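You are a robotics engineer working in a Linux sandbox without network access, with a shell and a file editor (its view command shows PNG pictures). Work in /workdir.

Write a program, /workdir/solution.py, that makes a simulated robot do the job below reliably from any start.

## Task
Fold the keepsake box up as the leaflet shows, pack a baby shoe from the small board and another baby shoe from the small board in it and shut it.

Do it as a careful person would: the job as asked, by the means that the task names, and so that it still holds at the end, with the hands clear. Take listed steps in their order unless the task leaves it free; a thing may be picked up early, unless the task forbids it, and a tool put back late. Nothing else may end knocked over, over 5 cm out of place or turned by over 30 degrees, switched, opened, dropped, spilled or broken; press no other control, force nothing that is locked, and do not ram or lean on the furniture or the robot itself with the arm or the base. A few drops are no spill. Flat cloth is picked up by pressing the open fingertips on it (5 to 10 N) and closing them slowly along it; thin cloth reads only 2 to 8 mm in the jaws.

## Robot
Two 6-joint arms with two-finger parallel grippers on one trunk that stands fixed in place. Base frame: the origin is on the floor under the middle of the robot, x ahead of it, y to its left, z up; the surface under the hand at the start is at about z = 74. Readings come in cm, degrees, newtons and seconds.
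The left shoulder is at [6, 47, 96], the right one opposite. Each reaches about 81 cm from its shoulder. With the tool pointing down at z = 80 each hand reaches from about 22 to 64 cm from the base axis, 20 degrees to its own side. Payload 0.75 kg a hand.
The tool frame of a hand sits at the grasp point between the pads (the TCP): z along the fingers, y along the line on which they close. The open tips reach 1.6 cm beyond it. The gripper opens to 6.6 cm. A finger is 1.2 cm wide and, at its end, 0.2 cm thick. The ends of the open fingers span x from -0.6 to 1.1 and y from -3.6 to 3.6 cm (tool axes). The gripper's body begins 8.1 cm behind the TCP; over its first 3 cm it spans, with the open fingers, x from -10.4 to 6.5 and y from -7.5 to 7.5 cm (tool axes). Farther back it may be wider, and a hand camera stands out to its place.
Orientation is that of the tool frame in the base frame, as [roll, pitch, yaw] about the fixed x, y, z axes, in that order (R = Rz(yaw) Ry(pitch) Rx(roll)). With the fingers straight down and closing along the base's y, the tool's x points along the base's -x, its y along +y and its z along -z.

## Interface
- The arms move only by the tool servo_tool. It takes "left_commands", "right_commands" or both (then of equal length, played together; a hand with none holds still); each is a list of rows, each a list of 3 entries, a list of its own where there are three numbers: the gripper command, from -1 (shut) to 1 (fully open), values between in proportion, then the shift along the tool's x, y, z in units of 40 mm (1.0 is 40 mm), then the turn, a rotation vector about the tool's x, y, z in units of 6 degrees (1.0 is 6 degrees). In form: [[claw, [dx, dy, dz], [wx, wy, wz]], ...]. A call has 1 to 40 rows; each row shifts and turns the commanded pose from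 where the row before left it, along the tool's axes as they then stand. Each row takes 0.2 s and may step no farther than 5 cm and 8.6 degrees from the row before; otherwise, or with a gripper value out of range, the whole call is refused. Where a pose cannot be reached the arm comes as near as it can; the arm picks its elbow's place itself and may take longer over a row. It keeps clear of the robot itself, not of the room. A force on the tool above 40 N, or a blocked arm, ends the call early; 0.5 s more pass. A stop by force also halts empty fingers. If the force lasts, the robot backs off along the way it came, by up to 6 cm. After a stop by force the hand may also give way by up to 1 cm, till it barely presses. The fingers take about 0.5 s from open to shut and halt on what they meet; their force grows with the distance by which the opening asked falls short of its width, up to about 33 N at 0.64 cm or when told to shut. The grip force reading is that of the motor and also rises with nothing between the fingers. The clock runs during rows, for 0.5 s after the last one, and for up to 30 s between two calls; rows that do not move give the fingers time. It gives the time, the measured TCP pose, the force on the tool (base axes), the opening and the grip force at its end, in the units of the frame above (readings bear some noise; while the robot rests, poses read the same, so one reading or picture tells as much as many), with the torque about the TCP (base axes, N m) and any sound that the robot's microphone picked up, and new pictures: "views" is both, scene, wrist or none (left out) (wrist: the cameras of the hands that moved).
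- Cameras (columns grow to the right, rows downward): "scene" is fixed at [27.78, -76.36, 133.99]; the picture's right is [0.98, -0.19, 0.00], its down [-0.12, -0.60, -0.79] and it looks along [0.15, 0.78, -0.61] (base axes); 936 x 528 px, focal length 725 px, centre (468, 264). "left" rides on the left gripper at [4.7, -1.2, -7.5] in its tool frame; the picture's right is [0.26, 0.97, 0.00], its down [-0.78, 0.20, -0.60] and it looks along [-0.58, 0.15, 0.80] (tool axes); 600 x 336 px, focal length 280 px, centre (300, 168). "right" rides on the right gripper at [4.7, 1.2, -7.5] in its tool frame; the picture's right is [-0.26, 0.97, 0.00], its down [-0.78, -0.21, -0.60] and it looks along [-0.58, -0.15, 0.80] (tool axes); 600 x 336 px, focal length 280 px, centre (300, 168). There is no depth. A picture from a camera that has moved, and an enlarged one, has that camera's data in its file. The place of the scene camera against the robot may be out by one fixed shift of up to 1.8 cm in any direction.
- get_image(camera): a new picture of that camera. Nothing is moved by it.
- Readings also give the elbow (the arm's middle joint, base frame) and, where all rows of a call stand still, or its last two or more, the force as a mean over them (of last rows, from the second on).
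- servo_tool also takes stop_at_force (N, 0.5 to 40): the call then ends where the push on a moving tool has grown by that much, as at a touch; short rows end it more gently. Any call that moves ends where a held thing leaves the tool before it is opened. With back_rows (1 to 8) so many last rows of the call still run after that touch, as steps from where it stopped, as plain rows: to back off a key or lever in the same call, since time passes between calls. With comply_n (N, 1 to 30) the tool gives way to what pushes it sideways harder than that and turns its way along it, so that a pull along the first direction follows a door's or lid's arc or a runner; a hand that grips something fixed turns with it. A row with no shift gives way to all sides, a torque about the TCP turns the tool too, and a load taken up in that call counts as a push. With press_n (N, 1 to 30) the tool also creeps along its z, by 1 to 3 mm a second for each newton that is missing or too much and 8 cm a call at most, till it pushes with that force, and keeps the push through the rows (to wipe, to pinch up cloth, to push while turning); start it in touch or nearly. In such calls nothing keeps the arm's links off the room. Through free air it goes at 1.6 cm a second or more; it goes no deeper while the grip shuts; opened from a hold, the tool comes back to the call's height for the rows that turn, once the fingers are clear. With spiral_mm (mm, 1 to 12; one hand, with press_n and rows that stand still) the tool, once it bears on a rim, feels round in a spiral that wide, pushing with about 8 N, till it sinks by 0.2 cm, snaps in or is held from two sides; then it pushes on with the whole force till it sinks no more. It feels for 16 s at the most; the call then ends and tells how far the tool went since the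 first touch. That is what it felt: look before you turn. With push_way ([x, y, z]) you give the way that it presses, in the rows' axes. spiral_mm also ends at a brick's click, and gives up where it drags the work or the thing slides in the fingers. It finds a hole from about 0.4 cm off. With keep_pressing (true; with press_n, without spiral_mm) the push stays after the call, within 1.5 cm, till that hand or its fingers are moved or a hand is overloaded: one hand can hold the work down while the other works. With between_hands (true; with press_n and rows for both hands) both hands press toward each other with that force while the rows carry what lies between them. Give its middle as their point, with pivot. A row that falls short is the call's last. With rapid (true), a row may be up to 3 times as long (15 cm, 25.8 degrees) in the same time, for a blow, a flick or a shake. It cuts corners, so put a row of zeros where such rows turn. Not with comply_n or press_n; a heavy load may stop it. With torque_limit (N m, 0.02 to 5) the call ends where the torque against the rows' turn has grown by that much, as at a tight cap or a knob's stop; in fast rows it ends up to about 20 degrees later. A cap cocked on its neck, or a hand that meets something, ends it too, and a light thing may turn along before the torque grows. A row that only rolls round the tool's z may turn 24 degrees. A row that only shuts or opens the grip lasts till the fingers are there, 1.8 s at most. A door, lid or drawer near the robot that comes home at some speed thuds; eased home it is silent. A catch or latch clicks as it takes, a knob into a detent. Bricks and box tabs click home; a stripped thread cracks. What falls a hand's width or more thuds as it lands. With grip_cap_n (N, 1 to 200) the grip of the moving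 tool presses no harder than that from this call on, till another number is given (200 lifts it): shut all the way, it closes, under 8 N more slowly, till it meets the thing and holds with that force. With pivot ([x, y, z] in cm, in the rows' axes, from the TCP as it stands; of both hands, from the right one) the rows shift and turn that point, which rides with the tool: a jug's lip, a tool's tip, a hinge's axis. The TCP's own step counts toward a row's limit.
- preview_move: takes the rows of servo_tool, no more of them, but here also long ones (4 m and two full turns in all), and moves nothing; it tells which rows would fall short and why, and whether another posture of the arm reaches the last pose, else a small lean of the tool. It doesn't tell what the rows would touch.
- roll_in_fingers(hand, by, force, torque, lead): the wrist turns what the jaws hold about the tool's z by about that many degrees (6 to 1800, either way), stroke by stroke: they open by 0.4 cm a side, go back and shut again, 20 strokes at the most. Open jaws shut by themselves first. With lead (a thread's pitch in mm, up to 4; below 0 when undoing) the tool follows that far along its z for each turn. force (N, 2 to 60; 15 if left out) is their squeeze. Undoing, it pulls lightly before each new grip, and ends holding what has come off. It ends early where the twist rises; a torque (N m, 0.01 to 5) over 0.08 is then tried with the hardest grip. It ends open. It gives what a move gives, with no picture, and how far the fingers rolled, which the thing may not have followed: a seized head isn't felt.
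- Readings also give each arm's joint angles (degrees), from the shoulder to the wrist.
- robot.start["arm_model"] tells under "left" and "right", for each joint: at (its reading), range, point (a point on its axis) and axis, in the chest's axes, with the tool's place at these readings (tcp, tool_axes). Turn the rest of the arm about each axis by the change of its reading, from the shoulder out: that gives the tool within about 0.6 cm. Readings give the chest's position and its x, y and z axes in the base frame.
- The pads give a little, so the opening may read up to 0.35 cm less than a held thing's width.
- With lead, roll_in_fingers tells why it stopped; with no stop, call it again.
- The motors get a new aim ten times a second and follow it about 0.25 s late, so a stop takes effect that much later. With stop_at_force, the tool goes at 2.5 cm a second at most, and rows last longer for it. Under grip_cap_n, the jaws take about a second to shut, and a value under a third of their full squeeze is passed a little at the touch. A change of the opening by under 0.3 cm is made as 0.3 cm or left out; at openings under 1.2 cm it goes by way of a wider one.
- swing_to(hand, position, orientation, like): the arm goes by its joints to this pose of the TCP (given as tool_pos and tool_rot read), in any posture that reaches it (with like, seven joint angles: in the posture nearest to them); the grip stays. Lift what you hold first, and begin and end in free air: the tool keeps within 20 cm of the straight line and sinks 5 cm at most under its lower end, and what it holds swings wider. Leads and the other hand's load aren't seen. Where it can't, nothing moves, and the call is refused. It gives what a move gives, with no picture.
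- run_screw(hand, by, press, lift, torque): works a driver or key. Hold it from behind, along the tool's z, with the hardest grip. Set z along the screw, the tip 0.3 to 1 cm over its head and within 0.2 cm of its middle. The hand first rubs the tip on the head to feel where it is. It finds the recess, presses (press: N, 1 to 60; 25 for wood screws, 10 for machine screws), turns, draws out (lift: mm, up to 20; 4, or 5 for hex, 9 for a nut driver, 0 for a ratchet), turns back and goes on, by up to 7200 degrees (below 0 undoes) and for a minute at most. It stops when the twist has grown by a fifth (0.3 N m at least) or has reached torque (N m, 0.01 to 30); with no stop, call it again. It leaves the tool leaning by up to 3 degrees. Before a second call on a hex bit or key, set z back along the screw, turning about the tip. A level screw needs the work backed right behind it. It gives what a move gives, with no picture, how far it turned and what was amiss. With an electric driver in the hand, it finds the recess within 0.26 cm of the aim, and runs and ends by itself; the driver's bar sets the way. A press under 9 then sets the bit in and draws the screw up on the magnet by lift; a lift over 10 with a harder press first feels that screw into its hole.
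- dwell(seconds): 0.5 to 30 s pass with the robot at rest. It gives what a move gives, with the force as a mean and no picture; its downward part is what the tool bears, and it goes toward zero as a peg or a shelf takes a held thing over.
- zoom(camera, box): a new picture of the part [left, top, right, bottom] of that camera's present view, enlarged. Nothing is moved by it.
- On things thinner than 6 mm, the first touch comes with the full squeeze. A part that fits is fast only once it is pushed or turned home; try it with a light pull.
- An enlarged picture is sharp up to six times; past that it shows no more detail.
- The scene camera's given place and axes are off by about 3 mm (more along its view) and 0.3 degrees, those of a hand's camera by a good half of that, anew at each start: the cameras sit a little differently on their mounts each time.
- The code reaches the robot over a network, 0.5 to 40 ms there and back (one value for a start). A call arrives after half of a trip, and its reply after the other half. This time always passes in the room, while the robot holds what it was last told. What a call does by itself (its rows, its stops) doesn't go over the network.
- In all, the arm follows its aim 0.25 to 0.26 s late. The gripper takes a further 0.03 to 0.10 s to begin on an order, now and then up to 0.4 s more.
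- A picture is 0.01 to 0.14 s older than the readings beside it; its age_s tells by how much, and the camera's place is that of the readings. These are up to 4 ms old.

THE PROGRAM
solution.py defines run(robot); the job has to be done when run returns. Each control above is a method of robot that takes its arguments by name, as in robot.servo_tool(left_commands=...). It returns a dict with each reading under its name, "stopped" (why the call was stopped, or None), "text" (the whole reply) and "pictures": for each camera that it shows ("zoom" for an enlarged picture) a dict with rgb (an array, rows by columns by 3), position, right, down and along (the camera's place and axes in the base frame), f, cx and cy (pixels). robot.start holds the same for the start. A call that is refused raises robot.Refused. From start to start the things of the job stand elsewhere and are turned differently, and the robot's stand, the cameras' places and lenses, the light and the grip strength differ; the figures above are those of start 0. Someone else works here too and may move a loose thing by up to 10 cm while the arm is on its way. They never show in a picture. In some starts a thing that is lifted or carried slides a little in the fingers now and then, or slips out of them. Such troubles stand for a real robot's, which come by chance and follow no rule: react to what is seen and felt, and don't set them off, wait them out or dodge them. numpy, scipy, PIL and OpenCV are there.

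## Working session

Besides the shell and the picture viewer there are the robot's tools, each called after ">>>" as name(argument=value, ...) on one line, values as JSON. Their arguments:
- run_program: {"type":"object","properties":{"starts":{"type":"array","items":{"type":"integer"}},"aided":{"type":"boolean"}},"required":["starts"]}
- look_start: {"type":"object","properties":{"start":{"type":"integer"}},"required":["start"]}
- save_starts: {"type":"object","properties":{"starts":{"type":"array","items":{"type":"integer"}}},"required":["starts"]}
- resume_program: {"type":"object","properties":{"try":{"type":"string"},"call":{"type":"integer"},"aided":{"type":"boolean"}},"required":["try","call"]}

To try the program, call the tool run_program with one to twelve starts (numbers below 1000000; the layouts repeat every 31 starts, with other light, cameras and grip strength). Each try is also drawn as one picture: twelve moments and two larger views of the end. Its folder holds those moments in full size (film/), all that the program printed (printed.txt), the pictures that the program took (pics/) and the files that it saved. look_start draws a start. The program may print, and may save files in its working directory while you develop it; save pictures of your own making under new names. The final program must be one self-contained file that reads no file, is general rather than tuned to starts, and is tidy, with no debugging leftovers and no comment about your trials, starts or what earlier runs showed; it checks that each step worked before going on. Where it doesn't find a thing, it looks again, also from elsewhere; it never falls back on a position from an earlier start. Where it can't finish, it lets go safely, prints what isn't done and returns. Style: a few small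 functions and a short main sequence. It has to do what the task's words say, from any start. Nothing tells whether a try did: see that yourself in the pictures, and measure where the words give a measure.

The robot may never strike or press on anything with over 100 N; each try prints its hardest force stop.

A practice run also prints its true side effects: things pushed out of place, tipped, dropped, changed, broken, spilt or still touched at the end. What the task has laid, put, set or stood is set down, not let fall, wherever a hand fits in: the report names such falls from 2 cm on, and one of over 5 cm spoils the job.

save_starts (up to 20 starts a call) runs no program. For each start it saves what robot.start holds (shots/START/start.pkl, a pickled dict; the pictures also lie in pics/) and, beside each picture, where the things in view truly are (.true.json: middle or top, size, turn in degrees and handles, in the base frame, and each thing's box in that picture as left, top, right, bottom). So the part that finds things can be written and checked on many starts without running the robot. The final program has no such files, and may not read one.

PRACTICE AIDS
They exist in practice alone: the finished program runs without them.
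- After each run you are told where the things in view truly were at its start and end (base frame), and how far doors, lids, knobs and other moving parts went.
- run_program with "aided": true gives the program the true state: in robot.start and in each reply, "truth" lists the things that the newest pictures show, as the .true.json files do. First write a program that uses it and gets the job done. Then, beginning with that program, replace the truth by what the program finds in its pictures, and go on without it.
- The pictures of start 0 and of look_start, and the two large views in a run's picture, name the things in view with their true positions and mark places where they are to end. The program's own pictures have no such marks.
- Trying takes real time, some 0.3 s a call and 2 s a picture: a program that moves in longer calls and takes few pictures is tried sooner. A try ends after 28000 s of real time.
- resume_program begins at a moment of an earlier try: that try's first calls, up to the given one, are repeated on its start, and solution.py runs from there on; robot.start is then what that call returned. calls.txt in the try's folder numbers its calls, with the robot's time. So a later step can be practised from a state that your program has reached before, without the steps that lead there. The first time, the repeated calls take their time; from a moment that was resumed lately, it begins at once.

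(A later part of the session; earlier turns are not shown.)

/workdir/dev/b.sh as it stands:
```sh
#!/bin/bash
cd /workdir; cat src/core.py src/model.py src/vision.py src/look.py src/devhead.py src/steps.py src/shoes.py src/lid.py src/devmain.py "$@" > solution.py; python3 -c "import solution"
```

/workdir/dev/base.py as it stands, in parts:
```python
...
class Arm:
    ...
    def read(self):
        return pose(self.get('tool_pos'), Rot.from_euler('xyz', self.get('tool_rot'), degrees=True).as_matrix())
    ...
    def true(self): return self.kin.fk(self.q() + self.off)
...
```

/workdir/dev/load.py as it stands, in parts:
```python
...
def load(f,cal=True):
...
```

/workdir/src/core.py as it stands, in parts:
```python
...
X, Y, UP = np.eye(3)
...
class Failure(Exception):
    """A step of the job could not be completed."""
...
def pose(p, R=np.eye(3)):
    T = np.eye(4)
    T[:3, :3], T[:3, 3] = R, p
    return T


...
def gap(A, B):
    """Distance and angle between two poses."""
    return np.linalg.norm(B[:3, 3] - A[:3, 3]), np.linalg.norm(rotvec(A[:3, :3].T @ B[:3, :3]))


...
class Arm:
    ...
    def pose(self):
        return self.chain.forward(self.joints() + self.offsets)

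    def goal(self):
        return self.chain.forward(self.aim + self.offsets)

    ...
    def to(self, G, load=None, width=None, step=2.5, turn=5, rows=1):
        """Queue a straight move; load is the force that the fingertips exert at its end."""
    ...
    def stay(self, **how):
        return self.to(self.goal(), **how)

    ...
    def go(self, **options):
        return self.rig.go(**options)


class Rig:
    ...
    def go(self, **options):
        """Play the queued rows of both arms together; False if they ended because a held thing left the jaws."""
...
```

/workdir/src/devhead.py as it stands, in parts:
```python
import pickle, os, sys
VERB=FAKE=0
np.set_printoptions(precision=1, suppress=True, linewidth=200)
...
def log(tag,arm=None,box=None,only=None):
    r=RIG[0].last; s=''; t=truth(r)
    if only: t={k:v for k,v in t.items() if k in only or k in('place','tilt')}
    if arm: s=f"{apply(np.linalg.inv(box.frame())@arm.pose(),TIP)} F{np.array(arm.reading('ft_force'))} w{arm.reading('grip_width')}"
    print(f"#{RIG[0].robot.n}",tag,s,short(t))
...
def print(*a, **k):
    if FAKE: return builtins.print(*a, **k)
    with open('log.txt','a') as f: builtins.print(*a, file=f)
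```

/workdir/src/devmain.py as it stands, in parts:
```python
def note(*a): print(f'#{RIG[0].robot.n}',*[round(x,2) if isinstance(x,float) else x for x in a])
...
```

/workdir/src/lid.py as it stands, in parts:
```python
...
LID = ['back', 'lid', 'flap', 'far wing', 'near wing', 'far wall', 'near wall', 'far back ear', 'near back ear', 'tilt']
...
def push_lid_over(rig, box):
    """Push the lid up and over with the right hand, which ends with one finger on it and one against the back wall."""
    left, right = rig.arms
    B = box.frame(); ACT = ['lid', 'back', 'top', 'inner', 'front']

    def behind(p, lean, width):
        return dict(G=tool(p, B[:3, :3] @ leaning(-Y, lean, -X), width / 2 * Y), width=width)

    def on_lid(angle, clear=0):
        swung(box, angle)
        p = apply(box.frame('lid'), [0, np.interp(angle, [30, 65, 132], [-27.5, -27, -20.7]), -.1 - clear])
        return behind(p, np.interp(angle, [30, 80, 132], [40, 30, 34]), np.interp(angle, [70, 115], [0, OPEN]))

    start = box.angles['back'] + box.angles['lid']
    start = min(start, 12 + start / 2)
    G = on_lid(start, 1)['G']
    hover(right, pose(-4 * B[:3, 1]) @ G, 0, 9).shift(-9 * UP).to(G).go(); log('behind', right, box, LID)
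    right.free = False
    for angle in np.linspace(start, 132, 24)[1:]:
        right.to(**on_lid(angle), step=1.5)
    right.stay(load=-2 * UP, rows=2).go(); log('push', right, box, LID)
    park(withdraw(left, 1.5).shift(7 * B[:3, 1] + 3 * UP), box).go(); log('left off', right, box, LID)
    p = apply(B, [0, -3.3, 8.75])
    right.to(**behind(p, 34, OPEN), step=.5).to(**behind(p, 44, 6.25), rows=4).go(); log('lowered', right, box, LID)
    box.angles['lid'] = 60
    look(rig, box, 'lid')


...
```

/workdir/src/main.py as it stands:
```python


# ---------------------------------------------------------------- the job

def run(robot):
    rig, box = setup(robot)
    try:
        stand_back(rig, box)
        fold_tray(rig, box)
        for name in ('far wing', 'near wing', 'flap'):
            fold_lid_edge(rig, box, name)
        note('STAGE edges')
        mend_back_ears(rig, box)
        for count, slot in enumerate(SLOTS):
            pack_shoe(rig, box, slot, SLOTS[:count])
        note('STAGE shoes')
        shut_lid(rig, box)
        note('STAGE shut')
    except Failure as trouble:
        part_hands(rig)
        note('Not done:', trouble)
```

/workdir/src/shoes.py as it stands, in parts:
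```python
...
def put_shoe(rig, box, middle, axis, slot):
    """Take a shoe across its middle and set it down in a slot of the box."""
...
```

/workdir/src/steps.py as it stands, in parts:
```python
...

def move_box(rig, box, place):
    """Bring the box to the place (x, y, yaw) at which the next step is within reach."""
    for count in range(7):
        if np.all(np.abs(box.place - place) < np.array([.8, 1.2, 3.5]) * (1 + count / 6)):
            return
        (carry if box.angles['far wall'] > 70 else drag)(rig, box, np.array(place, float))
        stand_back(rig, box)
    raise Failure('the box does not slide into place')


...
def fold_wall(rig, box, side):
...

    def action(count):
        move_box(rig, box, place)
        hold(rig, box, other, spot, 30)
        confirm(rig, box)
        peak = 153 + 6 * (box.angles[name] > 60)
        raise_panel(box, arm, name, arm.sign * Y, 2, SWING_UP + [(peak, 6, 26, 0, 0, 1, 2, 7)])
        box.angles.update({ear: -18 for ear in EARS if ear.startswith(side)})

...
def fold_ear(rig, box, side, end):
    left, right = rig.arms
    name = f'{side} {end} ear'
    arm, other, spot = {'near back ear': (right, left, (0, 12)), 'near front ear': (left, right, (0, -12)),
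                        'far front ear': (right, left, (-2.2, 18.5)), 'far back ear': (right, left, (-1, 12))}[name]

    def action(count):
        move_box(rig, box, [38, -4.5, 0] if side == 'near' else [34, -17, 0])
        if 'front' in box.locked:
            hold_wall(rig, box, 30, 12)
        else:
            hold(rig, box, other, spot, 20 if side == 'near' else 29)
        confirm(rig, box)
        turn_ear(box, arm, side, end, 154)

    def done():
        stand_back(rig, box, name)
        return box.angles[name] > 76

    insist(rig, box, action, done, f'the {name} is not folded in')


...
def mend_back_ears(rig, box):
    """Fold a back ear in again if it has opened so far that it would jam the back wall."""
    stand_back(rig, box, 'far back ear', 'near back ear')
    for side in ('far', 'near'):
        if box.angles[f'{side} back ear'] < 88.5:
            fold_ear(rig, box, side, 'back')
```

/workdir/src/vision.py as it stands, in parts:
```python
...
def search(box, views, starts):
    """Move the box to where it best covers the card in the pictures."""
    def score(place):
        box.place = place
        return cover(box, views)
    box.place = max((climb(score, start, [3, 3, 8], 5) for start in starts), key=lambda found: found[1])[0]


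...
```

View /workdir/tmp/a.png

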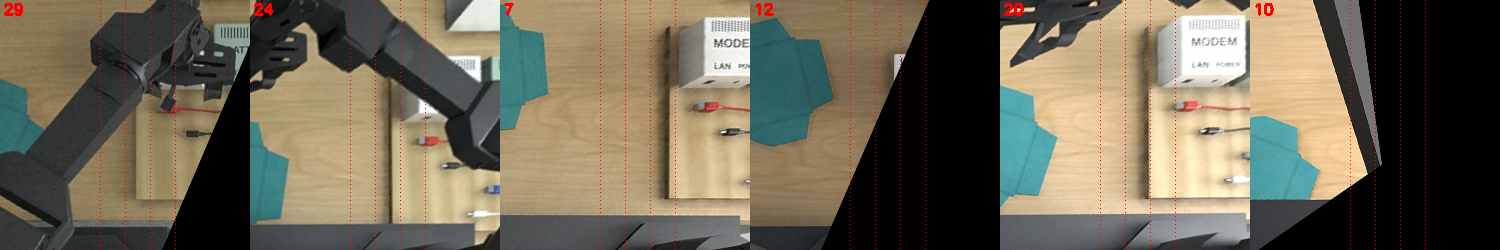

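```bash
cd /workdir; python3 - <<'EOF'
p='/workdir/src/steps.py'; s=open(p).read()
s=s.replace("(-2.2, 18.5)","(-2.4, 18.5)").replace("else [34, -17, 0])","else [34.2, -16.6, 0])").replace("(right, left, (-1, 12))","(right, left, (-1.5, 12))").replace("else 29)","else 28)")
s=s.replace("""        if box.angles[f'{side} back ear'] < 88.5:""","""        if box.angles[f'{side} back ear'] < 88.5 or side == FORCE[0]:""")
open(p,'w').write(s)
p='/workdir/src/lid.py'; s=open(p).read()
old="""    for angle in np.linspace(start, 132, 24)[1:]:
        right.to(**on_lid(angle), step=1.5)
    right.stay(load=-2 * UP, rows=2).go(); log('push', right, box, LID)
"""
new="""    for angles in np.array_split(np.linspace(start, 132, 24)[1:], 8):
        for angle in angles:
            right.to(**on_lid(angle), step=1.5)
        right.go(); log(f'pushing{angle:.0f} lag{gap(right.pose(), right.goal())[0]:.2f}', right, box, LID)
        if gap(right.pose(), right.goal())[0] > 2:
            raise Failure('the back wall is jammed')
    right.stay(load=-2 * UP, rows=2).go(); log('push', right, box, LID)
"""
assert old in s; open(p,'w').write(s.replace(old,new))
p='/workdir/src/devhead.py'; s=open(p).read()
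if 'FORCE' not in s: open(p,'w').write(s.replace("VERB=FAKE=0","VERB=FAKE=0; FORCE=['']"))
s=open('/workdir/src/main.py').read()
open('/workdir/src/e4.py','w').write(s.replace("    try:\n","    FORCE[0] = os.environ.get('FORCE', ['far', 'near', 'far', ''][int(abs(robot.start['left_tool_pos'][0]) * 100) % 4]); note('FORCE', FORCE)\n    try:\n",1))
EOF
dev/b.sh src/e4.py; for f in far near; do FORCE=$f python3 dev/fake.py 0 2>&1 | grep -E '^!!|FAIL|calls' | cut -c1-230 | grep -E "mend|FAIL"; echo; done
python3 - <<'EOF'
import glob,re,json,numpy as np
for d in sorted(glob.glob('/workdir/runs/07[47]_*')):
    n=int(d.split('start')[1]); L=open(d+'/log.txt').read().split('\n')
    T=json.load(open(glob.glob(f'/workdir/shots/{n}/pics/*scene.true.json')[0])); T=T if isinstance(T,list) else T.get('things',T)
    s0=[t['centre'][:2] for t in T if t['name']=='baby shoe']
    l=[x for x in L if ' shoes ' in x and 'true' in x]
    mv=max([float(np.linalg.norm([float(v) for v in re.search(r'moved \[(.*?)\]',x).group(1).split()[:2]])) for x in L if ' look approach' in x])
    if l and s0:
        s1=eval(l[0].split('true')[1]); print(d[-12:],[round(min(np.linalg.norm(np.array(a)-b[:2]) for b in s1),1) for a in s0],round(mv,1),end=' | ')
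EOF
```

```text
!! 408 carry:823<carry:816<move_box:832<fold_ear:1006<mend_back_ears:1128 left finger1 0.0 from front; left finger1 0.0 from top; left finger1 0.0 from inner; left finger1 0.0 from far front ear
!! 413 carry:823<move_box:832<fold_ear:1006<mend_back_ears:1128 right finger-1 0.0 from front; right finger1 0.0 from top; right finger-1 0.0 from inner; right finger-1 0.0 from far front ear
!! 417 hold_wall:779<fold_ear:1006<mend_back_ears:1128 left finger-1 0.1 from front; left finger1 0.1 from top; left finger1 0.3 from inner
!! 420 turn_ear:979<fold_ear:1006<mend_back_ears:1128 right finger1 0.0 from far wall
!! 423 stand_back:739<fold_ear:1006<mend_back_ears:1128 left finger1 0.0 from front; left finger1 0.0 from top; left finger1 0.1 from inner

!! 408 carry:823<carry:816<move_box:832<fold_ear:1006<mend_back_ears:1128 left finger1 0.0 from front; left finger1 0.0 from top; left finger1 0.0 from inner; left finger-1 0.0 from far front ear
!! 417 hold_wall:779<fold_ear:1006<mend_back_ears:1128 left finger-1 0.1 from front; left finger1 0.0 from top; left finger1 0.3 from inner
!! 420 turn_ear:979<fold_ear:1006<mend_back_ears:1128 hands 0.8 L.cam R.mount row14/19; right finger1 0.0 from near wall
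!! 421 turn_ear:982<fold_ear:1006<mend_back_ears:1128 right finger1 0.5 from near wall; hands 0.9 L.cam R.mount row0/12
!! 423 stand_back:739<fold_ear:1006<mend_back_ears:1128 left finger1 0.0 from front; left finger1 0.0 from top; left finger-1 0.2 from inner

s/074_start0 [np.float64(0.0), np.float64(0.0)] 0.4 | /074_start10 [np.float64(0.0), np.float64(0.0)] 0.5 | /074_start12 [np.float64(0.0), np.float64(0.0)] 0.3 | /074_start14 [np.float64(0.0), np.float64(0.0)] 0.3 | /074_start15 [np.float64(0.0), np.float64(0.0)] 0.4 | /074_start16 [np.float64(0.0), np.float64(0.0)] 0.4 | s/074_start4 [np.float64(0.0), np.float64(0.0)] 0.6 | s/074_start5 [np.float64(0.0), np.float64(0.0)] 0.4 | s/074_start6 [np.float64(0.0), np.float64(0.0)] 0.4 | s/074_start7 [np.float64(0.0), np.float64(0.0)] 0.5 | s/074_start8 [np.float64(0.0), np.float64(0.0)] 0.4 | s/077_start1 [np.float64(0.0), np.float64(0.0)] 0.7 | /077_start11 [np.float64(0.0), np.float64(0.0)] 0.9 | /077_start13 [np.float64(0.0), np.float64(0.0)] 0.3 | /077_start17 [np.float64(0.0), np.float64(0.0)] 0.3 | /077_start18 [np.float64(0.0), np.float64(0.0)] 0.4 | /077_start19 [np.float64(0.0), np.float64(0.0)] 0.4 | s/077_start2 [np.float64(0.5), np.float64(0.6)] 0.6 | /077_start20 [np.float64(0.0), np.float64(0.0)] 0.4 | /077_start21 [np.float64(0.0), np.float64(0.0)] 0.3 | /077_start23 [np.float64(0.0), np.float64(0.0)] 0.6 | s/077_start3 [np.float64(0.0), np.float64(0.0)] 0.3 | 
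```

```bash
cd /workdir; sed -i 's/            hold_wall(rig, box, 30, 12)$/            hold_wall(rig, box, 40, 12)/' src/steps.py; dev/b.sh src/e4.py; for f in far near; do FORCE=$f python3 dev/fake.py 0 2>&1 | grep -E '^!!|FAIL|calls' | cut -c1-230 | grep -E "mend|FAIL" | grep -v carry; echo; done; FORCE=far python3 dev/smoke.py 0
python3 - <<'EOF'
import glob,re,json,numpy as np
for d in sorted(glob.glob('/workdir/runs/07[47]_*')):
    L=open(d+'/log.txt').read().split('\n'); prev=None; out=[]
    for x in L:
        if ' grip [' in x: prev=None
        if ' shoes ' in x and 'true' in x:
            s=eval(x.split('true')[1])
            if prev:
                m=max(min(np.linalg.norm(np.array(a[:2])-b[:2]) for b in prev) for a in s)
                if m>.5: out.append((x[:5],round(float(m),1)))
            prev=s
    if out: print(d[-12:],out)
EOF
```

```text
!! 417 hold_wall:779<fold_ear:1006<mend_back_ears:1128 left finger-1 0.1 from front; left finger1 0.1 from top; left finger1 0.2 from inner
!! 420 turn_ear:979<fold_ear:1006<mend_back_ears:1128 right finger1 0.0 from far wall
!! 423 stand_back:739<fold_ear:1006<mend_back_ears:1128 left finger1 0.0 from front; left finger1 0.0 from top; left finger1 0.1 from inner

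!! 417 hold_wall:779<fold_ear:1006<mend_back_ears:1128 left finger1 0.0 from top; left finger1 0.2 from front; left finger1 0.2 from inner
!! 420 turn_ear:979<fold_ear:1006<mend_back_ears:1128 right finger1 0.0 from near wall; hands 2.3 L.cam R.mount row15/19
!! 421 turn_ear:982<fold_ear:1006<mend_back_ears:1128 right finger1 0.5 from near wall; hands 2.4 L.cam R.mount row0/12
!! 423 stand_back:739<fold_ear:1006<mend_back_ears:1128 left finger1 0.0 from front; left finger1 0.0 from top; left finger-1 0.2 from inner

calls 438 time 1046.199999999997
#143 STAGE sides
#237 STAGE ears
#350 STAGE front
#559 STAGE edges
#620 TROUBLE the left hand cannot reach [ 34. -20.  84.]
#626 Not done: the left hand cannot reach [ 27. -20.  92.]
```

```bash
cd /workdir; python3 - <<'EOF'
p='/workdir/src/steps.py'; s=open(p).read()
s=s.replace("def move_box(rig, box, place):","def move_box(rig, box, place, slack=1):").replace("np.array([.8, 1.2, 3.5]) * (1 + count / 6)","np.array([.8, 1.2, 3.5]) * (slack + count / 6)")
open(p,'w').write(s)
p='/workdir/src/shoes.py'; s=open(p).read()
s=s.replace("""    def action(count):
        put_shoe(""","""    def action(count):
        move_box(rig, box, [33, 5, 6], 3)
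        put_shoe(""")
open(p,'w').write(s)
EOF
dev/b.sh src/e4.py; FORCE=far python3 dev/smoke.py 0; FORCE=near python3 dev/smoke.py 9; grep -E "pack_shoe|shut_lid" tmp/smoke/warn.txt | grep -v "shoe zone" | cut -c1-200 | head -30
```

```text
calls 521 time 1305.2999999999963
#143 STAGE sides
#237 STAGE ears
#350 STAGE front
#559 STAGE edges
#694 STAGE shoes
#777 STAGE shut
calls 519 time 1289.6999999999964
#146 STAGE sides
#240 STAGE ears
#353 STAGE front
#562 STAGE edges
#686 STAGE shoes
#769 STAGE shut
!! 450 put_shoe:1246<pack_shoe:1264 left finger-1 0.4 from far back ear; left finger-1 0.1 from near back ear
!! 451 put_shoe:1247<pack_shoe:1264 left finger-1 0.4 from far back ear; left finger-1 0.1 from near back ear
!! 466 put_shoe:1246<pack_shoe:1264 left finger1 0.3 from front; left finger1 0.0 from top; left finger1 0.0 from inner; left finger1 0.0 from near front ear
!! 467 put_shoe:1247<pack_shoe:1264 left finger1 0.3 from front; left finger1 0.0 from top; left finger1 0.0 from inner; left finger1 0.0 from near front ear
!! 473 carry:823<carry:816<move_box:832<bring_over:1382<shut_lid:1398 left finger1 0.0 from front; left finger-1 0.0 from top; left finger1 0.0 from inner; left finger1 0.0 from far front ear
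!! 482 hold_wall:779<bring_over:1383<shut_lid:1398 left finger1 0.0 from top; left finger1 0.1 from inner; left finger1 0.2 from front
!! 489 push_lid_over:1315<bring_over:1387<shut_lid:1398 right finger1 0.0 from flap
!! 490 push_lid_over:1320<bring_over:1387<shut_lid:1398 right finger1 0.0 from flap
!! 491 push_lid_over:1320<bring_over:1387<shut_lid:1398 right finger1 0.0 from flap
!! 492 push_lid_over:1320<bring_over:1387<shut_lid:1398 right finger1 0.0 from flap
!! 493 push_lid_over:1320<bring_over:1387<shut_lid:1398 right finger1 0.0 from flap
```

```bash
cd /workdir; ls; ls src dev; wc -l src/*.py solution.py; cat dev/b.sh; cat src/e4.py; ls runs | tail -5
```

```text
dev
pics
runs
shots
solution.py
src
start0
tmp
dev:
b.sh
base.py
e1.py
e2.py
e3.py
e4.py
e5.py
e6.py
e7.py
e8.py
fake.py
fit0.py
fit1.py
geom.py
l.sh
lid.sh
load.py
mk.sh
mont.py
pinch_ear.txt
res.sh
show.py
smoke.py
srch.py
steps_ctx6.py
t.sh

src:
core.py
devhead.py
devmain.py
e1.py
e2.py
e3.py
e4.py
lid.py
look.py
m1.py
m2.py
m3.py
m4.py
main.py
model.py
shoes.py
steps.py
vision.py
x1.py
x2.py
x3.py
x4.py
x5.py
x6.py
x7.py
   267 src/core.py
    41 src/devhead.py
    40 src/devmain.py
    15 src/e1.py
    10 src/e2.py
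    20 src/e3.py
    22 src/e4.py
   139 src/lid.py
    87 src/look.py
     6 src/m1.py
     5 src/m2.py
     3 src/m3.py
     5 src/m4.py
    21 src/main.py
    87 src/model.py
   136 src/shoes.py
   443 src/steps.py
   203 src/vision.py
    23 src/x1.py
    41 src/x2.py
    17 src/x3.py
    18 src/x4.py
     8 src/x5.py
     7 src/x6.py
     3 src/x7.py
  1465 solution.py
  3132 total
#!/bin/bash
cd /workdir; cat src/core.py src/model.py src/vision.py src/look.py src/devhead.py src/steps.py src/shoes.py src/lid.py src/devmain.py "$@" > solution.py; python3 -c "import solution"


# ---------------------------------------------------------------- the job

def run(robot):
    rig, box = setup(robot)
    FORCE[0] = os.environ.get('FORCE', ['far', 'near', 'far', ''][int(abs(robot.start['left_tool_pos'][0]) * 100) % 4]); note('FORCE', FORCE)
    try:
        stand_back(rig, box)
        fold_tray(rig, box)
        for name in ('far wing', 'near wing', 'flap'):
            fold_lid_edge(rig, box, name)
        note('STAGE edges')
        mend_back_ears(rig, box)
        for count, slot in enumerate(SLOTS):
            pack_shoe(rig, box, slot, SLOTS[:count])
        note('STAGE shoes')
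        shut_lid(rig, box)
        note('STAGE shut')
    except Failure as trouble:
        part_hands(rig)
        note('Not done:', trouble)
077_start20
077_start21
077_start23
077_start3
077_start9
```

```bash
cd /workdir; cat src/core.py src/main.py src/devhead.py src/devmain.py
```

```text
from contextlib import suppress
from functools import lru_cache

import cv2
import numpy as np
from scipy.ndimage import map_coordinates
from scipy.spatial.transform import Rotation

X, Y, UP = np.eye(3)
TABLE = 74.0
OPEN = 6.6
TIP = np.array([0.3, 0, 1.6])                    # middle of the shut fingertips, tool frame
LAG = np.array([.25, .48, .41, .14, .1, .25])    # degrees by which friction holds each joint back
GIVE = np.array([.7, .2, .28, .7, .42, 2.])      # degrees by which each joint yields per N m
JOINTS = [0, 1, 3, 4, 5, 6]


class Failure(Exception):
    """A step of the job could not be completed."""


# ---------------------------------------------------------------- geometry

def unit(v):
    return np.asarray(v, float) / np.linalg.norm(v)


def rot(v):
    """Rotation matrix of a rotation vector in degrees."""
    return cv2.Rodrigues(np.radians(np.asarray(v, float)))[0]


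def rotvec(R):
    return Rotation.from_matrix(R).as_rotvec(degrees=True)


def pose(p, R=np.eye(3)):
    T = np.eye(4)
    T[:3, :3], T[:3, 3] = R, p
    return T


def about(point, v):
    """Turn by the rotation vector v about an axis through point."""
    R = rot(v)
    return pose(point - R @ point, R)


def apply(T, p):
    return np.asarray(p, float) @ T[:3, :3].T + T[:3, 3]


def frame(z, x):
    """Tool orientation with the fingers along z and the hand camera on the side x."""
    z = unit(z)
    x = unit(x - z * np.dot(x, z))
    return np.column_stack([x, np.cross(z, x), z])


def leaning(toward, degrees, camera):
    """Fingers down, the wrist leaning toward a level direction."""
    return rot(degrees * np.cross(UP, unit(toward))) @ frame(-UP, camera)


def tool(p, R, offset=0):
    """TCP pose that puts the fingertips, or a point offset from them, at p."""
    return pose(np.asarray(p, float) - R @ (TIP + offset), R)


def blend(A, B, s):
    turn = rotvec(A[:3, :3].T @ B[:3, :3])
    return pose(A[:3, 3] + s * (B[:3, 3] - A[:3, 3]), A[:3, :3] @ rot(s * turn))


def gap(A, B):
    """Distance and angle between two poses."""
    return np.linalg.norm(B[:3, 3] - A[:3, 3]), np.linalg.norm(rotvec(A[:3, :3].T @ B[:3, :3]))


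# ---------------------------------------------------------------- arms

class Chain:
    """Kinematics of one arm."""

    def __init__(self, start, side):
        model, chest = start['arm_model'][side], np.array(start['chest position'])
        self.at = np.array(model['at'])[JOINTS]
        self.limits = np.array(model['range'])[JOINTS].T
        self.points = np.array(model['point'])[JOINTS] + chest
        self.axes = np.array([unit(model['axis'][i]) for i in JOINTS])
        axes = Rotation.from_matrix(np.transpose(model['tool_axes'])).as_matrix()
        self.home = pose(model['tcp'] + chest, axes)

    def jacobian(self, q):
        T, points, axes = np.eye(4), [], []
        for point, axis, angle in zip(self.points, self.axes, q - self.at):
            points.append(apply(T, point))
            axes.append(T[:3, :3] @ axis)
            T = T @ about(point, axis * angle)
        T = T @ self.home
        return T, np.vstack([np.cross(axes, T[:3, 3] - points).T, np.transpose(axes)])

    def forward(self, q):
        return self.jacobian(q)[0]

    def inverse(self, G, q):
        """Joint angles near q for the pose G, and the miss that remains."""
        for _ in range(40):
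            T, J = self.jacobian(q)
            error = np.r_[G[:3, 3] - T[:3, 3], 20 * cv2.Rodrigues(G[:3, :3] @ T[:3, :3].T)[0].ravel()]
            if np.abs(error).max() < 2e-3:
                break
            J[3:] *= 20
            step = np.degrees(np.linalg.solve(J.T @ J + .3 * np.eye(6), J.T @ error))
            q = np.clip(q + step * min(1, 25 / np.abs(step).max()), *self.limits)
        return q, np.abs(error).max()

    def solve(self, G):
        """Joint angles for the pose G with the elbow up and the wrist bent down."""
        out = G[:3, 3] - 20 * G[:3, 2] - self.points[1]
        waist = self.axes[0][2] * np.degrees(np.arctan2(out[1], out[0]))
        spin = rotvec(frame(G[:3, 2], -out * [1, 1, 0] - 30 * UP).T @ G[:3, :3])[2]
        tries = [self.inverse(G, np.array([waist, 25, 80, 0, 60, np.clip(s * spin, -170, 170)])) for s in (1, -1)]
        return min(tries, key=lambda t: (t[1] > .05, t[0][4] < 0, abs(t[0][3])))


class Arm:
    """Queues the rows of one arm, with allowance for its joint offsets, friction and give."""

    def __init__(self, rig, side):
        self.rig, self.side = rig, side
        self.sign = 1 if side == 'left' else -1
        self.chain = Chain(rig.start, side)
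        self.offsets, self.mount = np.zeros((2, 6))
        self.width = self.reading('grip_width')
        self.free = True
        self.reset()

    def reset(self):
        self.way, self.bend, self.load, self.lead = np.zeros(6), np.zeros(6), np.zeros(3), np.zeros(3)
        self.aim, self.wanted, self.rows = self.joints(), None, []

    def reading(self, name):
        return self.rig.last[f'{self.side}_{name}']

    def joints(self):
        """Joint readings, refined by the finer reading of the TCP."""
        q = np.array(self.reading('joint angles'))[JOINTS]
        T, J = self.chain.jacobian(q)
        J, error = J[:3], self.reading('tool_pos') - T[:3, 3]
        return q + np.degrees(J.T @ np.linalg.solve(J @ J.T + 10 * np.eye(3), error))

    def pose(self):
        return self.chain.forward(self.joints() + self.offsets)

    def goal(self):
        return self.chain.forward(self.aim + self.offsets)

    def command(self):
        lag = LAG + [0, .008 * self.aim[1], 0, 0, 0, 0]
        return self.chain.forward(self.aim + self.bend + lag * self.way)

    def row(self, q, load, width):
        T, J = self.chain.jacobian(q)
        bend = GIVE * (J.T @ np.r_[load, np.cross(T[:3, :3] @ TIP, load)]) / 100
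        before, q = self.command(), q - self.offsets
        self.way = np.clip(self.way + (q + bend - self.aim - self.bend) / .06, -1, 1)
        self.aim, self.bend, self.load, self.width = q, bend, load, width
        after = self.command()
        count = int(np.max(np.divide(gap(before, after), [4.8, 8.4]))) + 1
        for i in range(count):
            D = np.linalg.inv(blend(before, after, i / count)) @ blend(before, after, (i + 1) / count)
            self.rows.append([min(1., 2 * width / OPEN - 1), (D[:3, 3] / 4).tolist(), (rotvec(D[:3, :3]) / 6).tolist()])

    def to(self, G, load=None, width=None, step=2.5, turn=5, rows=1):
        """Queue a straight move; load is the force that the fingertips exert at its end."""
        A, load0, width0 = self.goal(), self.load, self.width
        load = load0 if load is None else load * np.ones(3)
        width = width0 if width is None else width
        distance, angle = gap(A, G)
        count = max(rows, int(max(distance / step, angle / turn, np.linalg.norm(load - load0) / 4)) + 1)
        for s in np.arange(1, count + 1) / count:
            q, miss = self.chain.inverse(blend(A, G, s), self.aim + self.offsets)
            if miss > .5:
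                raise Failure(f'the {self.side} hand cannot reach {np.round(G[:3, 3])}')
            self.row(q, load0 + s * (load - load0), width0 + s * (width - width0))
        return self

    def shift(self, by, **how):
        return self.to(pose(by) @ self.goal(), **how)

    def stay(self, **how):
        return self.to(self.goal(), **how)

    def swing(self, G, width=None):
        """Queue a move by the joints through free air."""
        q0, (q1, miss) = self.aim + self.offsets, self.chain.solve(G)
        if miss > .5:
            raise Failure(f'the {self.side} hand cannot reach {np.round(G[:3, 3])}')
        path = np.linspace(q0, q1, 21)
        poses = [self.chain.forward(q) for q in path]
        steps = np.array([gap(a, b) for a, b in zip(poses, poses[1:])]) / [3.2, 6]
        cost = np.r_[0, np.cumsum(np.maximum(steps.max(1), np.abs(q1 - q0).max() / 160 + 1e-6))]
        for c in np.linspace(0, cost[-1], int(cost[-1]) + 2)[1:]:
            s = np.interp(c, cost, np.linspace(0, 1, 21))
            self.row(q0 + s * (q1 - q0), np.zeros(3), self.width if width is None else width)
        return self

    def follow(self, G, axes=np.eye(3), **how):
        """Queue a move to G against a load; what is missing along the given axes is made up in the next moves."""
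        self.free, self.wanted = False, (G, axes)
        return self.to(pose(self.lead) @ G, **how)

    def settle(self):
        """Take note of where the last move has ended."""
        if self.wanted:
            (G, axes), self.wanted = self.wanted, None
            miss = apply(G, TIP) - apply(self.pose(), TIP)
            self.lead = np.clip((self.lead + .7 * miss) @ np.transpose(axes), -1.2, 1.2) @ axes
        elif self.free and not self.load.any():
            self.aim = self.joints()

    def go(self, **options):
        return self.rig.go(**options)


class Rig:
    """Both arms and the cameras."""

    def __init__(self, robot):
        self.robot = robot
        self.start = self.last = robot.start
        self.clicks = 0
        self.left, self.right = self.arms = Arm(self, 'left'), Arm(self, 'right')

    def go(self, **options):
        """Play the queued rows of both arms together; False if they ended because a held thing left the jaws."""
        moving = [arm for arm in self.arms if arm.rows]
        count = max(len(arm.rows) for arm in moving)
        rows = {}
        for arm in moving:
            still = [arm.rows[-1][0], [0, 0, 0], [0, 0, 0]]
            rows[f'{arm.side}_commands'], arm.rows = arm.rows + [still] * (count - len(arm.rows)), []
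        for i in range(0, count, 40):
            self.heed(self.robot.servo_tool(**{key: r[i:i + 40] for key, r in rows.items()}, **options))
            trouble = self.last['stopped'] or 'would meet' in self.last['text'] and 'an arm was in the way'
            if trouble:
                for arm in moving:
                    arm.reset()
                if 'left the tool' in trouble:
                    return False
                raise Failure(f'a move was stopped: {trouble}')
        for arm in moving:
            arm.settle()
        return True

    def heed(self, reply):
        self.last = reply
        self.clicks += reply['text'].count('click')

    def wait(self, seconds):
        self.heed(self.robot.dwell(seconds=seconds))

    def picture(self, camera):
        return self.robot.get_image(camera=camera)['pictures'][camera]




# ---------------------------------------------------------------- the job

def run(robot):
    rig, box = setup(robot)
    try:
        stand_back(rig, box)
        fold_tray(rig, box)
        for name in ('far wing', 'near wing', 'flap'):
            fold_lid_edge(rig, box, name)
        note('STAGE edges')
        mend_back_ears(rig, box)
        for count, slot in enumerate(SLOTS):
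            pack_shoe(rig, box, slot, SLOTS[:count])
        note('STAGE shoes')
        shut_lid(rig, box)
        note('STAGE shut')
    except Failure as trouble:
        part_hands(rig)
        note('Not done:', trouble)
import pickle, os, sys
VERB=FAKE=0; FORCE=['']
np.set_printoptions(precision=1, suppress=True, linewidth=200)
NAMES={'right side':'near wall','left side':'far wall','right front ear':'near front ear','left front ear':'far front ear','right back ear':'near back ear','left back ear':'far back ear','front wall':'front','wall top':'top','inner wall':'inner','back wall':'back','lid':'lid','right lid wing':'near wing','left lid wing':'far wing','lid flap':'flap'}
OFF0 = {'left': [1.27,0.15,-0.12,-2.45,-1.14,-0.21], 'right': [-0.8,-0.15,-0.03,1.72,0.93,-2.71]}
def truth(r):
    o={}
    for t in r.get('truth') or []:
        if 'now' in t: o[NAMES[t['name'][13:]]]=t['now']
        if t['name']=='keepsake box': o['place']=[*t['centre'][:2],(t['yaw']+360)%360-180]; o['tilt']=t['tilt']
    return o
def short(o): return ' '.join(f"{''.join(w[0] for w in k.split()) if ' ' in k else k}{'g' if 'wing' in k else ''}={v:.0f}" for k,v in o.items() if k!='place' and abs(v)>.9)+f" {o.get('place')}"
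RIG=[]; EDGES=[]
def log(tag,arm=None,box=None,only=None):
    r=RIG[0].last; s=''; t=truth(r)
    if only: t={k:v for k,v in t.items() if k in only or k in('place','tilt')}
    if arm: s=f"{apply(np.linalg.inv(box.frame())@arm.pose(),TIP)} F{np.array(arm.reading('ft_force'))} w{arm.reading('grip_width')}"
    print(f"#{RIG[0].robot.n}",tag,s,short(t))
def snap(name,P=None,half=22,cam='scene'):
    rig=RIG[0]
    if (getattr(rig.robot.r,'fake',0)==1): return
    if cam!='scene': c=rig.robot.get_image(camera=cam)['pictures'][cam]
    else:
        c=rig.start['pictures'].get('scene') or dict(position=np.array([27.78,-76.36,133.99]),right=np.array([.98,-.19,0]),down=np.array([-.12,-.6,-.79]),along=np.array([.15,.78,-.61]),f=725,cx=468,cy=264); D=np.array(P)-c['position']; d=D@c['along']; x,y=D@c['right']/d*c['f']+c['cx'],D@c['down']/d*c['f']+c['cy']; w=half*c['f']/d
        c=rig.robot.zoom(camera='scene',box=[int(v) for v in (max(0,x-w),max(0,y-w*.56),min(936,x+w),min(528,y+w*.56))])['pictures']['zoom']
    cv2.imwrite(name+'.png',c['rgb'][...,::-1])
class Counted:
    def __init__(s,r): s.r=r; s.n=0; s.start=r.start; s.Refused=r.Refused; s.known={}; s.shoes=[]
    def __getattr__(s,k):
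        def f(**a):
            s.n+=1; o=getattr(s.r,k)(**a); s.known.update(truth(o)); s.shoes=[(*t['centre'],(t['yaw']+180)%180-90,t['tilt']) for t in o.get('truth') or [] if t['name']=='baby shoe'] or s.shoes
            if o.get('stopped'): print('STOP',s.n,o['stopped'][:150])
            elif k=='servo_tool' and 'short' in o['text']: print('SHORT',s.n,[l for l in o['text'].split('\n') if 'short' in l][0][:200])
            for l in o.get('text','').split('\n'):
                if any(w in l.lower() for w in ('click','sound','heard','thud','microph')): print('SOUND',s.n,l[:200])
            return o
        return f
import builtins
def print(*a, **k):
    if FAKE: return builtins.print(*a, **k)
    with open('log.txt','a') as f: builtins.print(*a, file=f)
def note(*a): print(f'#{RIG[0].robot.n}',*[round(x,2) if isinstance(x,float) else x for x in a])
_View=View
class View(_View):
    def __init__(s,picture,arm=None):
        _View.__init__(s,picture,arm)
        s.raw=dict(picture,rgb=cv2.imencode('.jpg',picture['rgb'],[1,97])[1])
def keep(name,views,**k):
    pickle.dump(dict(k,views=[(v.raw,getattr(v,'arm',None) and v.arm.side,getattr(v,'joints',None)) for v in views],cal={a.side:(a.offsets,a.mount) for a in RIG[0].arms},start={k:v for k,v in RIG[0].start.items() if k!='pictures'}),open(name+'.pkl','wb'))
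_hv=hand_views
def hand_views(rig): return [] if FAKE==1 else _hv(rig)
_look=look
def look(rig,box,*names):
    if FAKE==1: return
    pred=(box.place.copy(),dict(box.angles)); err=None
    try: _look(rig,box,*names)
    except Failure as e: err=e
    views,edges=EDGES; t=rig.robot.known
    keep(f'look{rig.robot.n:04d}',views,pred=pred,truth=dict(t),names=names,got=(box.place.copy(),dict(box.angles)))
    note('look',sys._getframe(1+(sys._getframe(1).f_code.co_name=='confirm')).f_code.co_name,[sum(len(e[1]) for e in E) for E in edges],box.place,'moved',box.place-pred[0],'err',box.place-t.get('place',box.place),*[f"{n}:{pred[1][n]:.0f}>{box.angles[n]:.0f}({t.get(n,-1):.0f})" for n in names],*[f"!{n}:{a:.0f}({t[n]:.0f})" for n,a in box.angles.items() if n in t and n not in names and abs(a-t[n])>6])
    if FAKE: box.place=pred[0]; box.angles.update(pred[1])
    if err: raise err
_find=find_box
def find_box(rig):
    box=spot_box(View(rig.start['pictures']['scene'])) if FAKE else _find(rig)
    RIG.append(box); return box
def setup(robot,angles=None,place=None):
    """Fresh start, or a resume with the calibration and state that the earlier try saved."""
    global FAKE
    robot=Counted(robot); resumed='scene' not in robot.start.get('pictures',{}) or robot.start['t']>0
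    if resumed:
        D=pickle.load(open(open('/workdir/tmp/resume.txt').read().strip(),'rb'))
        robot.start=dict(D['start'],**robot.start); robot.n=int(open('/workdir/tmp/resume.txt').read().strip()[-8:-4])
    rig=Rig(robot); RIG[:]=[rig]
    if resumed:
        for a in rig.arms: a.offsets,a.mount=D['cal'][a.side]
        box=Box(D['got'][0]); box.angles.update(D['got'][1]); RIG.append(box); robot.known.update(D['truth'])
    else:
        box=find_box(rig)
        if FAKE and angles: box.angles.update(angles); box.place=np.array(place,float)
    return rig,box
```

>>> run_program(starts=[9,1,22,24,25,26,27,28,29,30,4,2], aided=true)

```text
start 9: the program ran to its end; ended at 1543 s after 851 calls; force stops 0; side effects: none; picture: runs/078_start9/film.png
truly, at the start (base frame, cm): keepsake box middle [48.5, -1.2, 74.1], turned -177.0 degrees; baby shoe middle [60.1, 29.0, 76.2], turned -77.0 degrees; keepsake box inside top [48.5, -1.3, 74.3], turned -177.0 degrees; baby shoe middle [46.3, 26.6, 76.2], turned -82.0 degrees; keepsake box inner wall middle [47.5, 15.9, 74.1], turned to -0.0 degrees (shut 90.0, open 0.0); keepsake box right side middle [37.6, -1.8, 74.1], turned to -0.0 degrees (shut 90.0, open 0.0); keepsake box right front ear middle [37.0, 8.9, 74.1], turned to -0.0 degrees (shut 90.0, open 0.0); keepsake box wall top middle [47.7, 12.8, 74.1], turned to -0.0 degrees (shut 90.0, open 0.0); small board middle [53.2, 27.8, 74.2], turned -80.0 degrees; keepsake box front wall middle [47.8, 9.7, 74.1], turned to -0.0 degrees (shut 90.0, open 0.0); keepsake box right back ear middle [38.2, -12.5, 74.1], turned to 0.0 degrees (shut 90.0, open 0.0); keepsake box back wall middle [49.1, -12.1, 74.1], turned to -0.0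 degrees (shut 90.0, open 0.0); keepsake box left front ear middle [58.7, 10.2, 74.1], turned to -0.0 degrees (shut 90.0, open 0.0); keepsake box right lid wing middle [39.9, -23.4, 74.1], turned to 0.0 degrees (shut 90.0, open 0.0); keepsake box lid middle [49.7, -22.5, 74.1], turned to 0.0 degrees (shut 90.0, open 0.0); keepsake box left side middle [59.4, -0.5, 74.1], turned to -0.0 degrees (shut 90.0, open 0.0)
truly, at the end (base frame, cm): keepsake box wall top middle [34.9, 3.8, 79.7], turned to 88.2 degrees (shut 90.0, open 0.0); keepsake box front wall middle [34.9, 4.1, 76.9], turned to 89.5 degrees (shut 90.0, open 0.0); keepsake box inner wall middle [34.9, 3.4, 77.0], turned to 91.0 degrees (shut 90.0, open 0.0); keepsake box lid middle [35.0, -4.8, 79.4], turned to 94.3 degrees (shut 90.0, open 0.0); keepsake box right side middle [26.9, -4.2, 76.9], turned to 90.8 degrees (shut 90.0, open 0.0); keepsake box back wall middle [35.1, -12.3, 76.9], turned to 87.9 degrees (shut 90.0, open 0.0); keepsake box left side middle [43.2, -3.9, 76.9], turned to 89.7 degrees (shut 90.0, open 0.0); small board middle [53.4, 27.6, 74.2], turned -80.0 degrees; red network plug middle [51.3, -64.6, 75.8], turned 0.0 degrees; black power plug middle [46.5, -69.3, 75.8], turned 0.0 degrees
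truly, parts that move: keepsake box inner wall turns from 90 (shut) to 0 (open) degrees: -0 at the start, -0.1 to 110.1 on the way, 91 at the end; keepsake box right side turns from 90 (shut) to 0 (open) degrees: -0 at the start, -0 to 159.1 on the way, 90.8 at the end; keepsake box right front ear turns from 90 (shut) to 0 (open) degrees: -0 at the start, -71.1 to 152 on the way, 89.6 at the end; keepsake box wall top turns from 90 (shut) to 0 (open) degrees: -0 at the start, -0 to 98.4 on the way, 88.2 at the end; keepsake box front wall turns from 90 (shut) to 0 (open) degrees: -0 at the start, -4 to 90.5 on the way, 89.5 at the end; keepsake box right back ear turns from 90 (shut) to 0 (open) degrees: 0 at the start, -71 to 154.4 on the way, 89.5 at the end; keepsake box back wall turns from 90 (shut) to 0 (open) degrees: -0 at the start, -0.7 to 90.5 on the way, 87.9 at the end; keepsake box left front ear turns from 90 (shut) to 0 (open) degrees: -0 at the start, -31.4 to 151.7 on the way, 89.6 at the end

start 1: the program ran to its end; ended at 1523 s after 852 calls; force stops 0; side effects: none; picture: runs/078_start1/film.png
truly, at the start (base frame, cm): keepsake box middle [43.9, -6.7, 74.1], turned 173.0 degrees; baby shoe middle [44.6, 27.0, 76.2], turned 78.0 degrees; keepsake box inside top [43.9, -6.9, 74.3], turned 173.0 degrees; baby shoe middle [58.1, 23.3, 76.2], turned 73.0 degrees; keepsake box right side middle [33.1, -5.3, 74.1], turned to -0.0 degrees (shut 90.0, open 0.0); keepsake box right back ear middle [31.8, -16.0, 74.1], turned to 0.0 degrees (shut 90.0, open 0.0); keepsake box right front ear middle [34.5, 5.4, 74.1], turned to -0.0 degrees (shut 90.0, open 0.0); keepsake box back wall middle [42.6, -17.5, 74.1], turned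 to -0.0 degrees (shut 90.0, open 0.0); keepsake box front wall middle [45.3, 4.2, 74.1], turned to -0.0 degrees (shut 90.0, open 0.0); keepsake box wall top middle [45.7, 7.2, 74.1], turned to -0.0 degrees (shut 90.0, open 0.0); keepsake box inner wall middle [46.1, 10.2, 74.1], turned to -0.0 degrees (shut 90.0, open 0.0); keepsake box left side middle [54.8, -8.1, 74.1], turned to -0.0 degrees (shut 90.0, open 0.0); keepsake box right lid wing middle [31.5, -26.9, 74.1], turned to 0.0 degrees (shut 90.0, open 0.0); small board middle [51.3, 25.1, 74.2], turned 75.0 degrees; keepsake box lid middle [41.2, -27.8, 74.1], turned to 0.0 degrees (shut 90.0, open 0.0); keepsake box left back ear middle [53.4, -18.7, 74.1], turned to 0.0 degrees (shut 90.0, open 0.0)
truly, at the end (base frame, cm): keepsake box wall top middle [34.8, 3.1, 79.7], turned to 84.3 degrees (shut 90.0, open 0.0); keepsake box front wall middle [34.8, 3.4, 76.9], turned to 89.5 degrees (shut 90.0, open 0.0); keepsake box inner wall middle [34.8, 2.7, 77.0], turned to 94.9 degrees (shut 90.0, open 0.0); keepsake box lid flap middle [34.8, 2.3, 76.9], turned to 86.0 degrees (shut 90.0, open 0.0); keepsake box lid middle [34.7, -5.4, 79.4], turned to 93.8 degrees (shut 90.0, open 0.0); keepsake box right side middle [26.6, -4.7, 76.9], turned to 89.5 degrees (shut 90.0, open 0.0); keepsake box right lid wing middle [27.1, -5.2, 77.3], turned to 91.5 degrees (shut 90.0, open 0.0); small board middle [51.4, 25.0, 74.2], turned 75.0 degrees; keepsake box back wall middle [34.7, -13.0, 76.9], turned to 87.8 degrees (shut 90.0, open 0.0); keepsake box left side middle [42.9, -4.8, 76.9], turned to 90.2 degrees (shut 90.0, open 0.0)
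truly, parts that move: keepsake box right side turns from 90 (shut) to 0 (open) degrees: -0 at the start, -0 to 151.4 on the way, 89.5 at the end; keepsake box right back ear turns from 90 (shut) to 0 (open) degrees: 0 at the start, -46.7 to 152.9 on the way, 89.5 at the end; keepsake box right front ear turns from 90 (shut) to 0 (open) degrees: -0 at the start, -46.8 to 153.6 on the way, 89.6 at the end; keepsake box back wall turns from 90 (shut) to 0 (open) degrees: -0 at the start, -0.7 to 90.5 on the way, 87.8 at the end; keepsake box front wall turns from 90 (shut) to 0 (open) degrees: -0 at the start, -1.8 to 90.5 on the way, 89.5 at the end; keepsake box wall top turns from 90 (shut) to 0 (open) degrees: -0 at the start, -0 to 98.2 on the way, 84.3 at the end; keepsake box inner wall turns from 90 (shut) to 0 (open) degrees: -0 at the start, -0 to 109.1 on the way, 94.9 at the end; keepsake box left side turns from 90 (shut) to 0 (open) degrees: -0 at the start, -0 to 156.6 on the way, 90.2 at the end

start 22: the program ran to its end; ended at 1490 s after 820 calls; force stops 0; side effects: none; picture: runs/078_start22/film.png
truly, at the start (base frame, cm): keepsake box middle [44.9, 0.4, 74.1], turned 171.0 degrees; baby shoe middle [43.8, 26.3, 76.2], turned 77.0 degrees; keepsake box inside top [44.9, 0.2, 74.3], turned 171.0 degrees; baby shoe middle [57.3, 22.4, 76.2], turned 72.0 degrees; keepsake box right front ear middle [35.8, 12.7, 74.1], turned to -0.0 degrees (shut 90.0, open 0.0); keepsake box inner wall middle [47.6, 17.2, 74.1], turned to 0.0 degrees (shut 90.0, open 0.0); keepsake box wall top middle [47.1, 14.2, 74.1], turned to -0.0 degrees (shut 90.0, open 0.0); small board middle [50.5, 24.3, 74.2], turned 74.0 degrees;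 keepsake box right back ear middle [32.4, -8.5, 74.1], turned to 0.0 degrees (shut 90.0, open 0.0); keepsake box front wall middle [46.6, 11.1, 74.1], turned to -0.0 degrees (shut 90.0, open 0.0); keepsake box right side middle [34.1, 2.1, 74.1], turned to -0.0 degrees (shut 90.0, open 0.0); keepsake box back wall middle [43.2, -10.4, 74.1], turned to -0.0 degrees (shut 90.0, open 0.0); keepsake box right lid wing middle [31.8, -19.5, 74.1], turned to 0.0 degrees (shut 90.0, open 0.0); keepsake box left front ear middle [57.4, 9.3, 74.1], turned to -0.0 degrees (shut 90.0, open 0.0); keepsake box lid middle [41.5, -20.7, 74.1], turned to 0.0 degrees (shut 90.0, open 0.0); keepsake box left back ear middle [54.0, -12.0, 74.1], turned to 0.0 degrees (shut 90.0, open 0.0)
truly, at the end (base frame, cm): keepsake box wall top middle [35.3, 2.7, 79.7], turned to 81.5 degrees (shut 90.0, open 0.0); keepsake box front wall middle [35.3, 3.0, 76.9], turned to 89.5 degrees (shut 90.0, open 0.0); keepsake box inner wall middle [35.3, 2.3, 77.0], turned to 97.7 degrees (shut 90.0, open 0.0); small board middle [50.5, 24.3, 74.2], turned 74.0 degrees; keepsake box lid middle [35.2, -5.9, 79.4], turned to 94.1 degrees (shut 90.0, open 0.0); keepsake box right side middle [27.0, -5.2, 76.9], turned to 89.6 degrees (shut 90.0, open 0.0); keepsake box right lid wing middle [27.6, -5.6, 77.3], turned to 91.9 degrees (shut 90.0, open 0.0); keepsake box back wall middle [35.2, -13.5, 76.9], turned to 87.8 degrees (shut 90.0, open 0.0); keepsake box left side middle [43.4, -5.2, 76.9], turned to 89.8 degrees (shut 90.0, open 0.0)
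truly, parts that move: keepsake box right front ear turns from 90 (shut) to 0 (open) degrees: -0 at the start, -45.6 to 153.9 on the way, 89.6 at the end; keepsake box inner wall turns from 90 (shut) to 0 (open) degrees: 0 at the start, -0.1 to 109.6 on the way, 97.7 at the end; keepsake box wall top turns from 90 (shut) to 0 (open) degrees: -0 at the start, -0 to 98.2 on the way, 81.5 at the end; keepsake box right back ear turns from 90 (shut) to 0 (open) degrees: 0 at the start, -45.5 to 154.6 on the way, 89.5 at the end; keepsake box front wall turns from 90 (shut) to 0 (open) degrees: -0 at the start, -2.5 to 90.5 on the way, 89.5 at the end; keepsake box right side turns from 90 (shut) to 0 (open) degrees: -0 at the start, -0 to 150.8 on the way, 89.6 at the end; keepsake box back wall turns from 90 (shut) to 0 (open) degrees: -0 at the start, -1.3 to 90.5 on the way, 87.8 at the end; keepsake box right lid wing turns from 90 (shut) to 0 (open) degrees: 0 at the start, 0 to 159.9 on the way, 91.9 at the end

start 24: the program ran to its end; ended at 1419 s after 795 calls; force stops 0; side effects: none; picture: runs/078_start24/film.png
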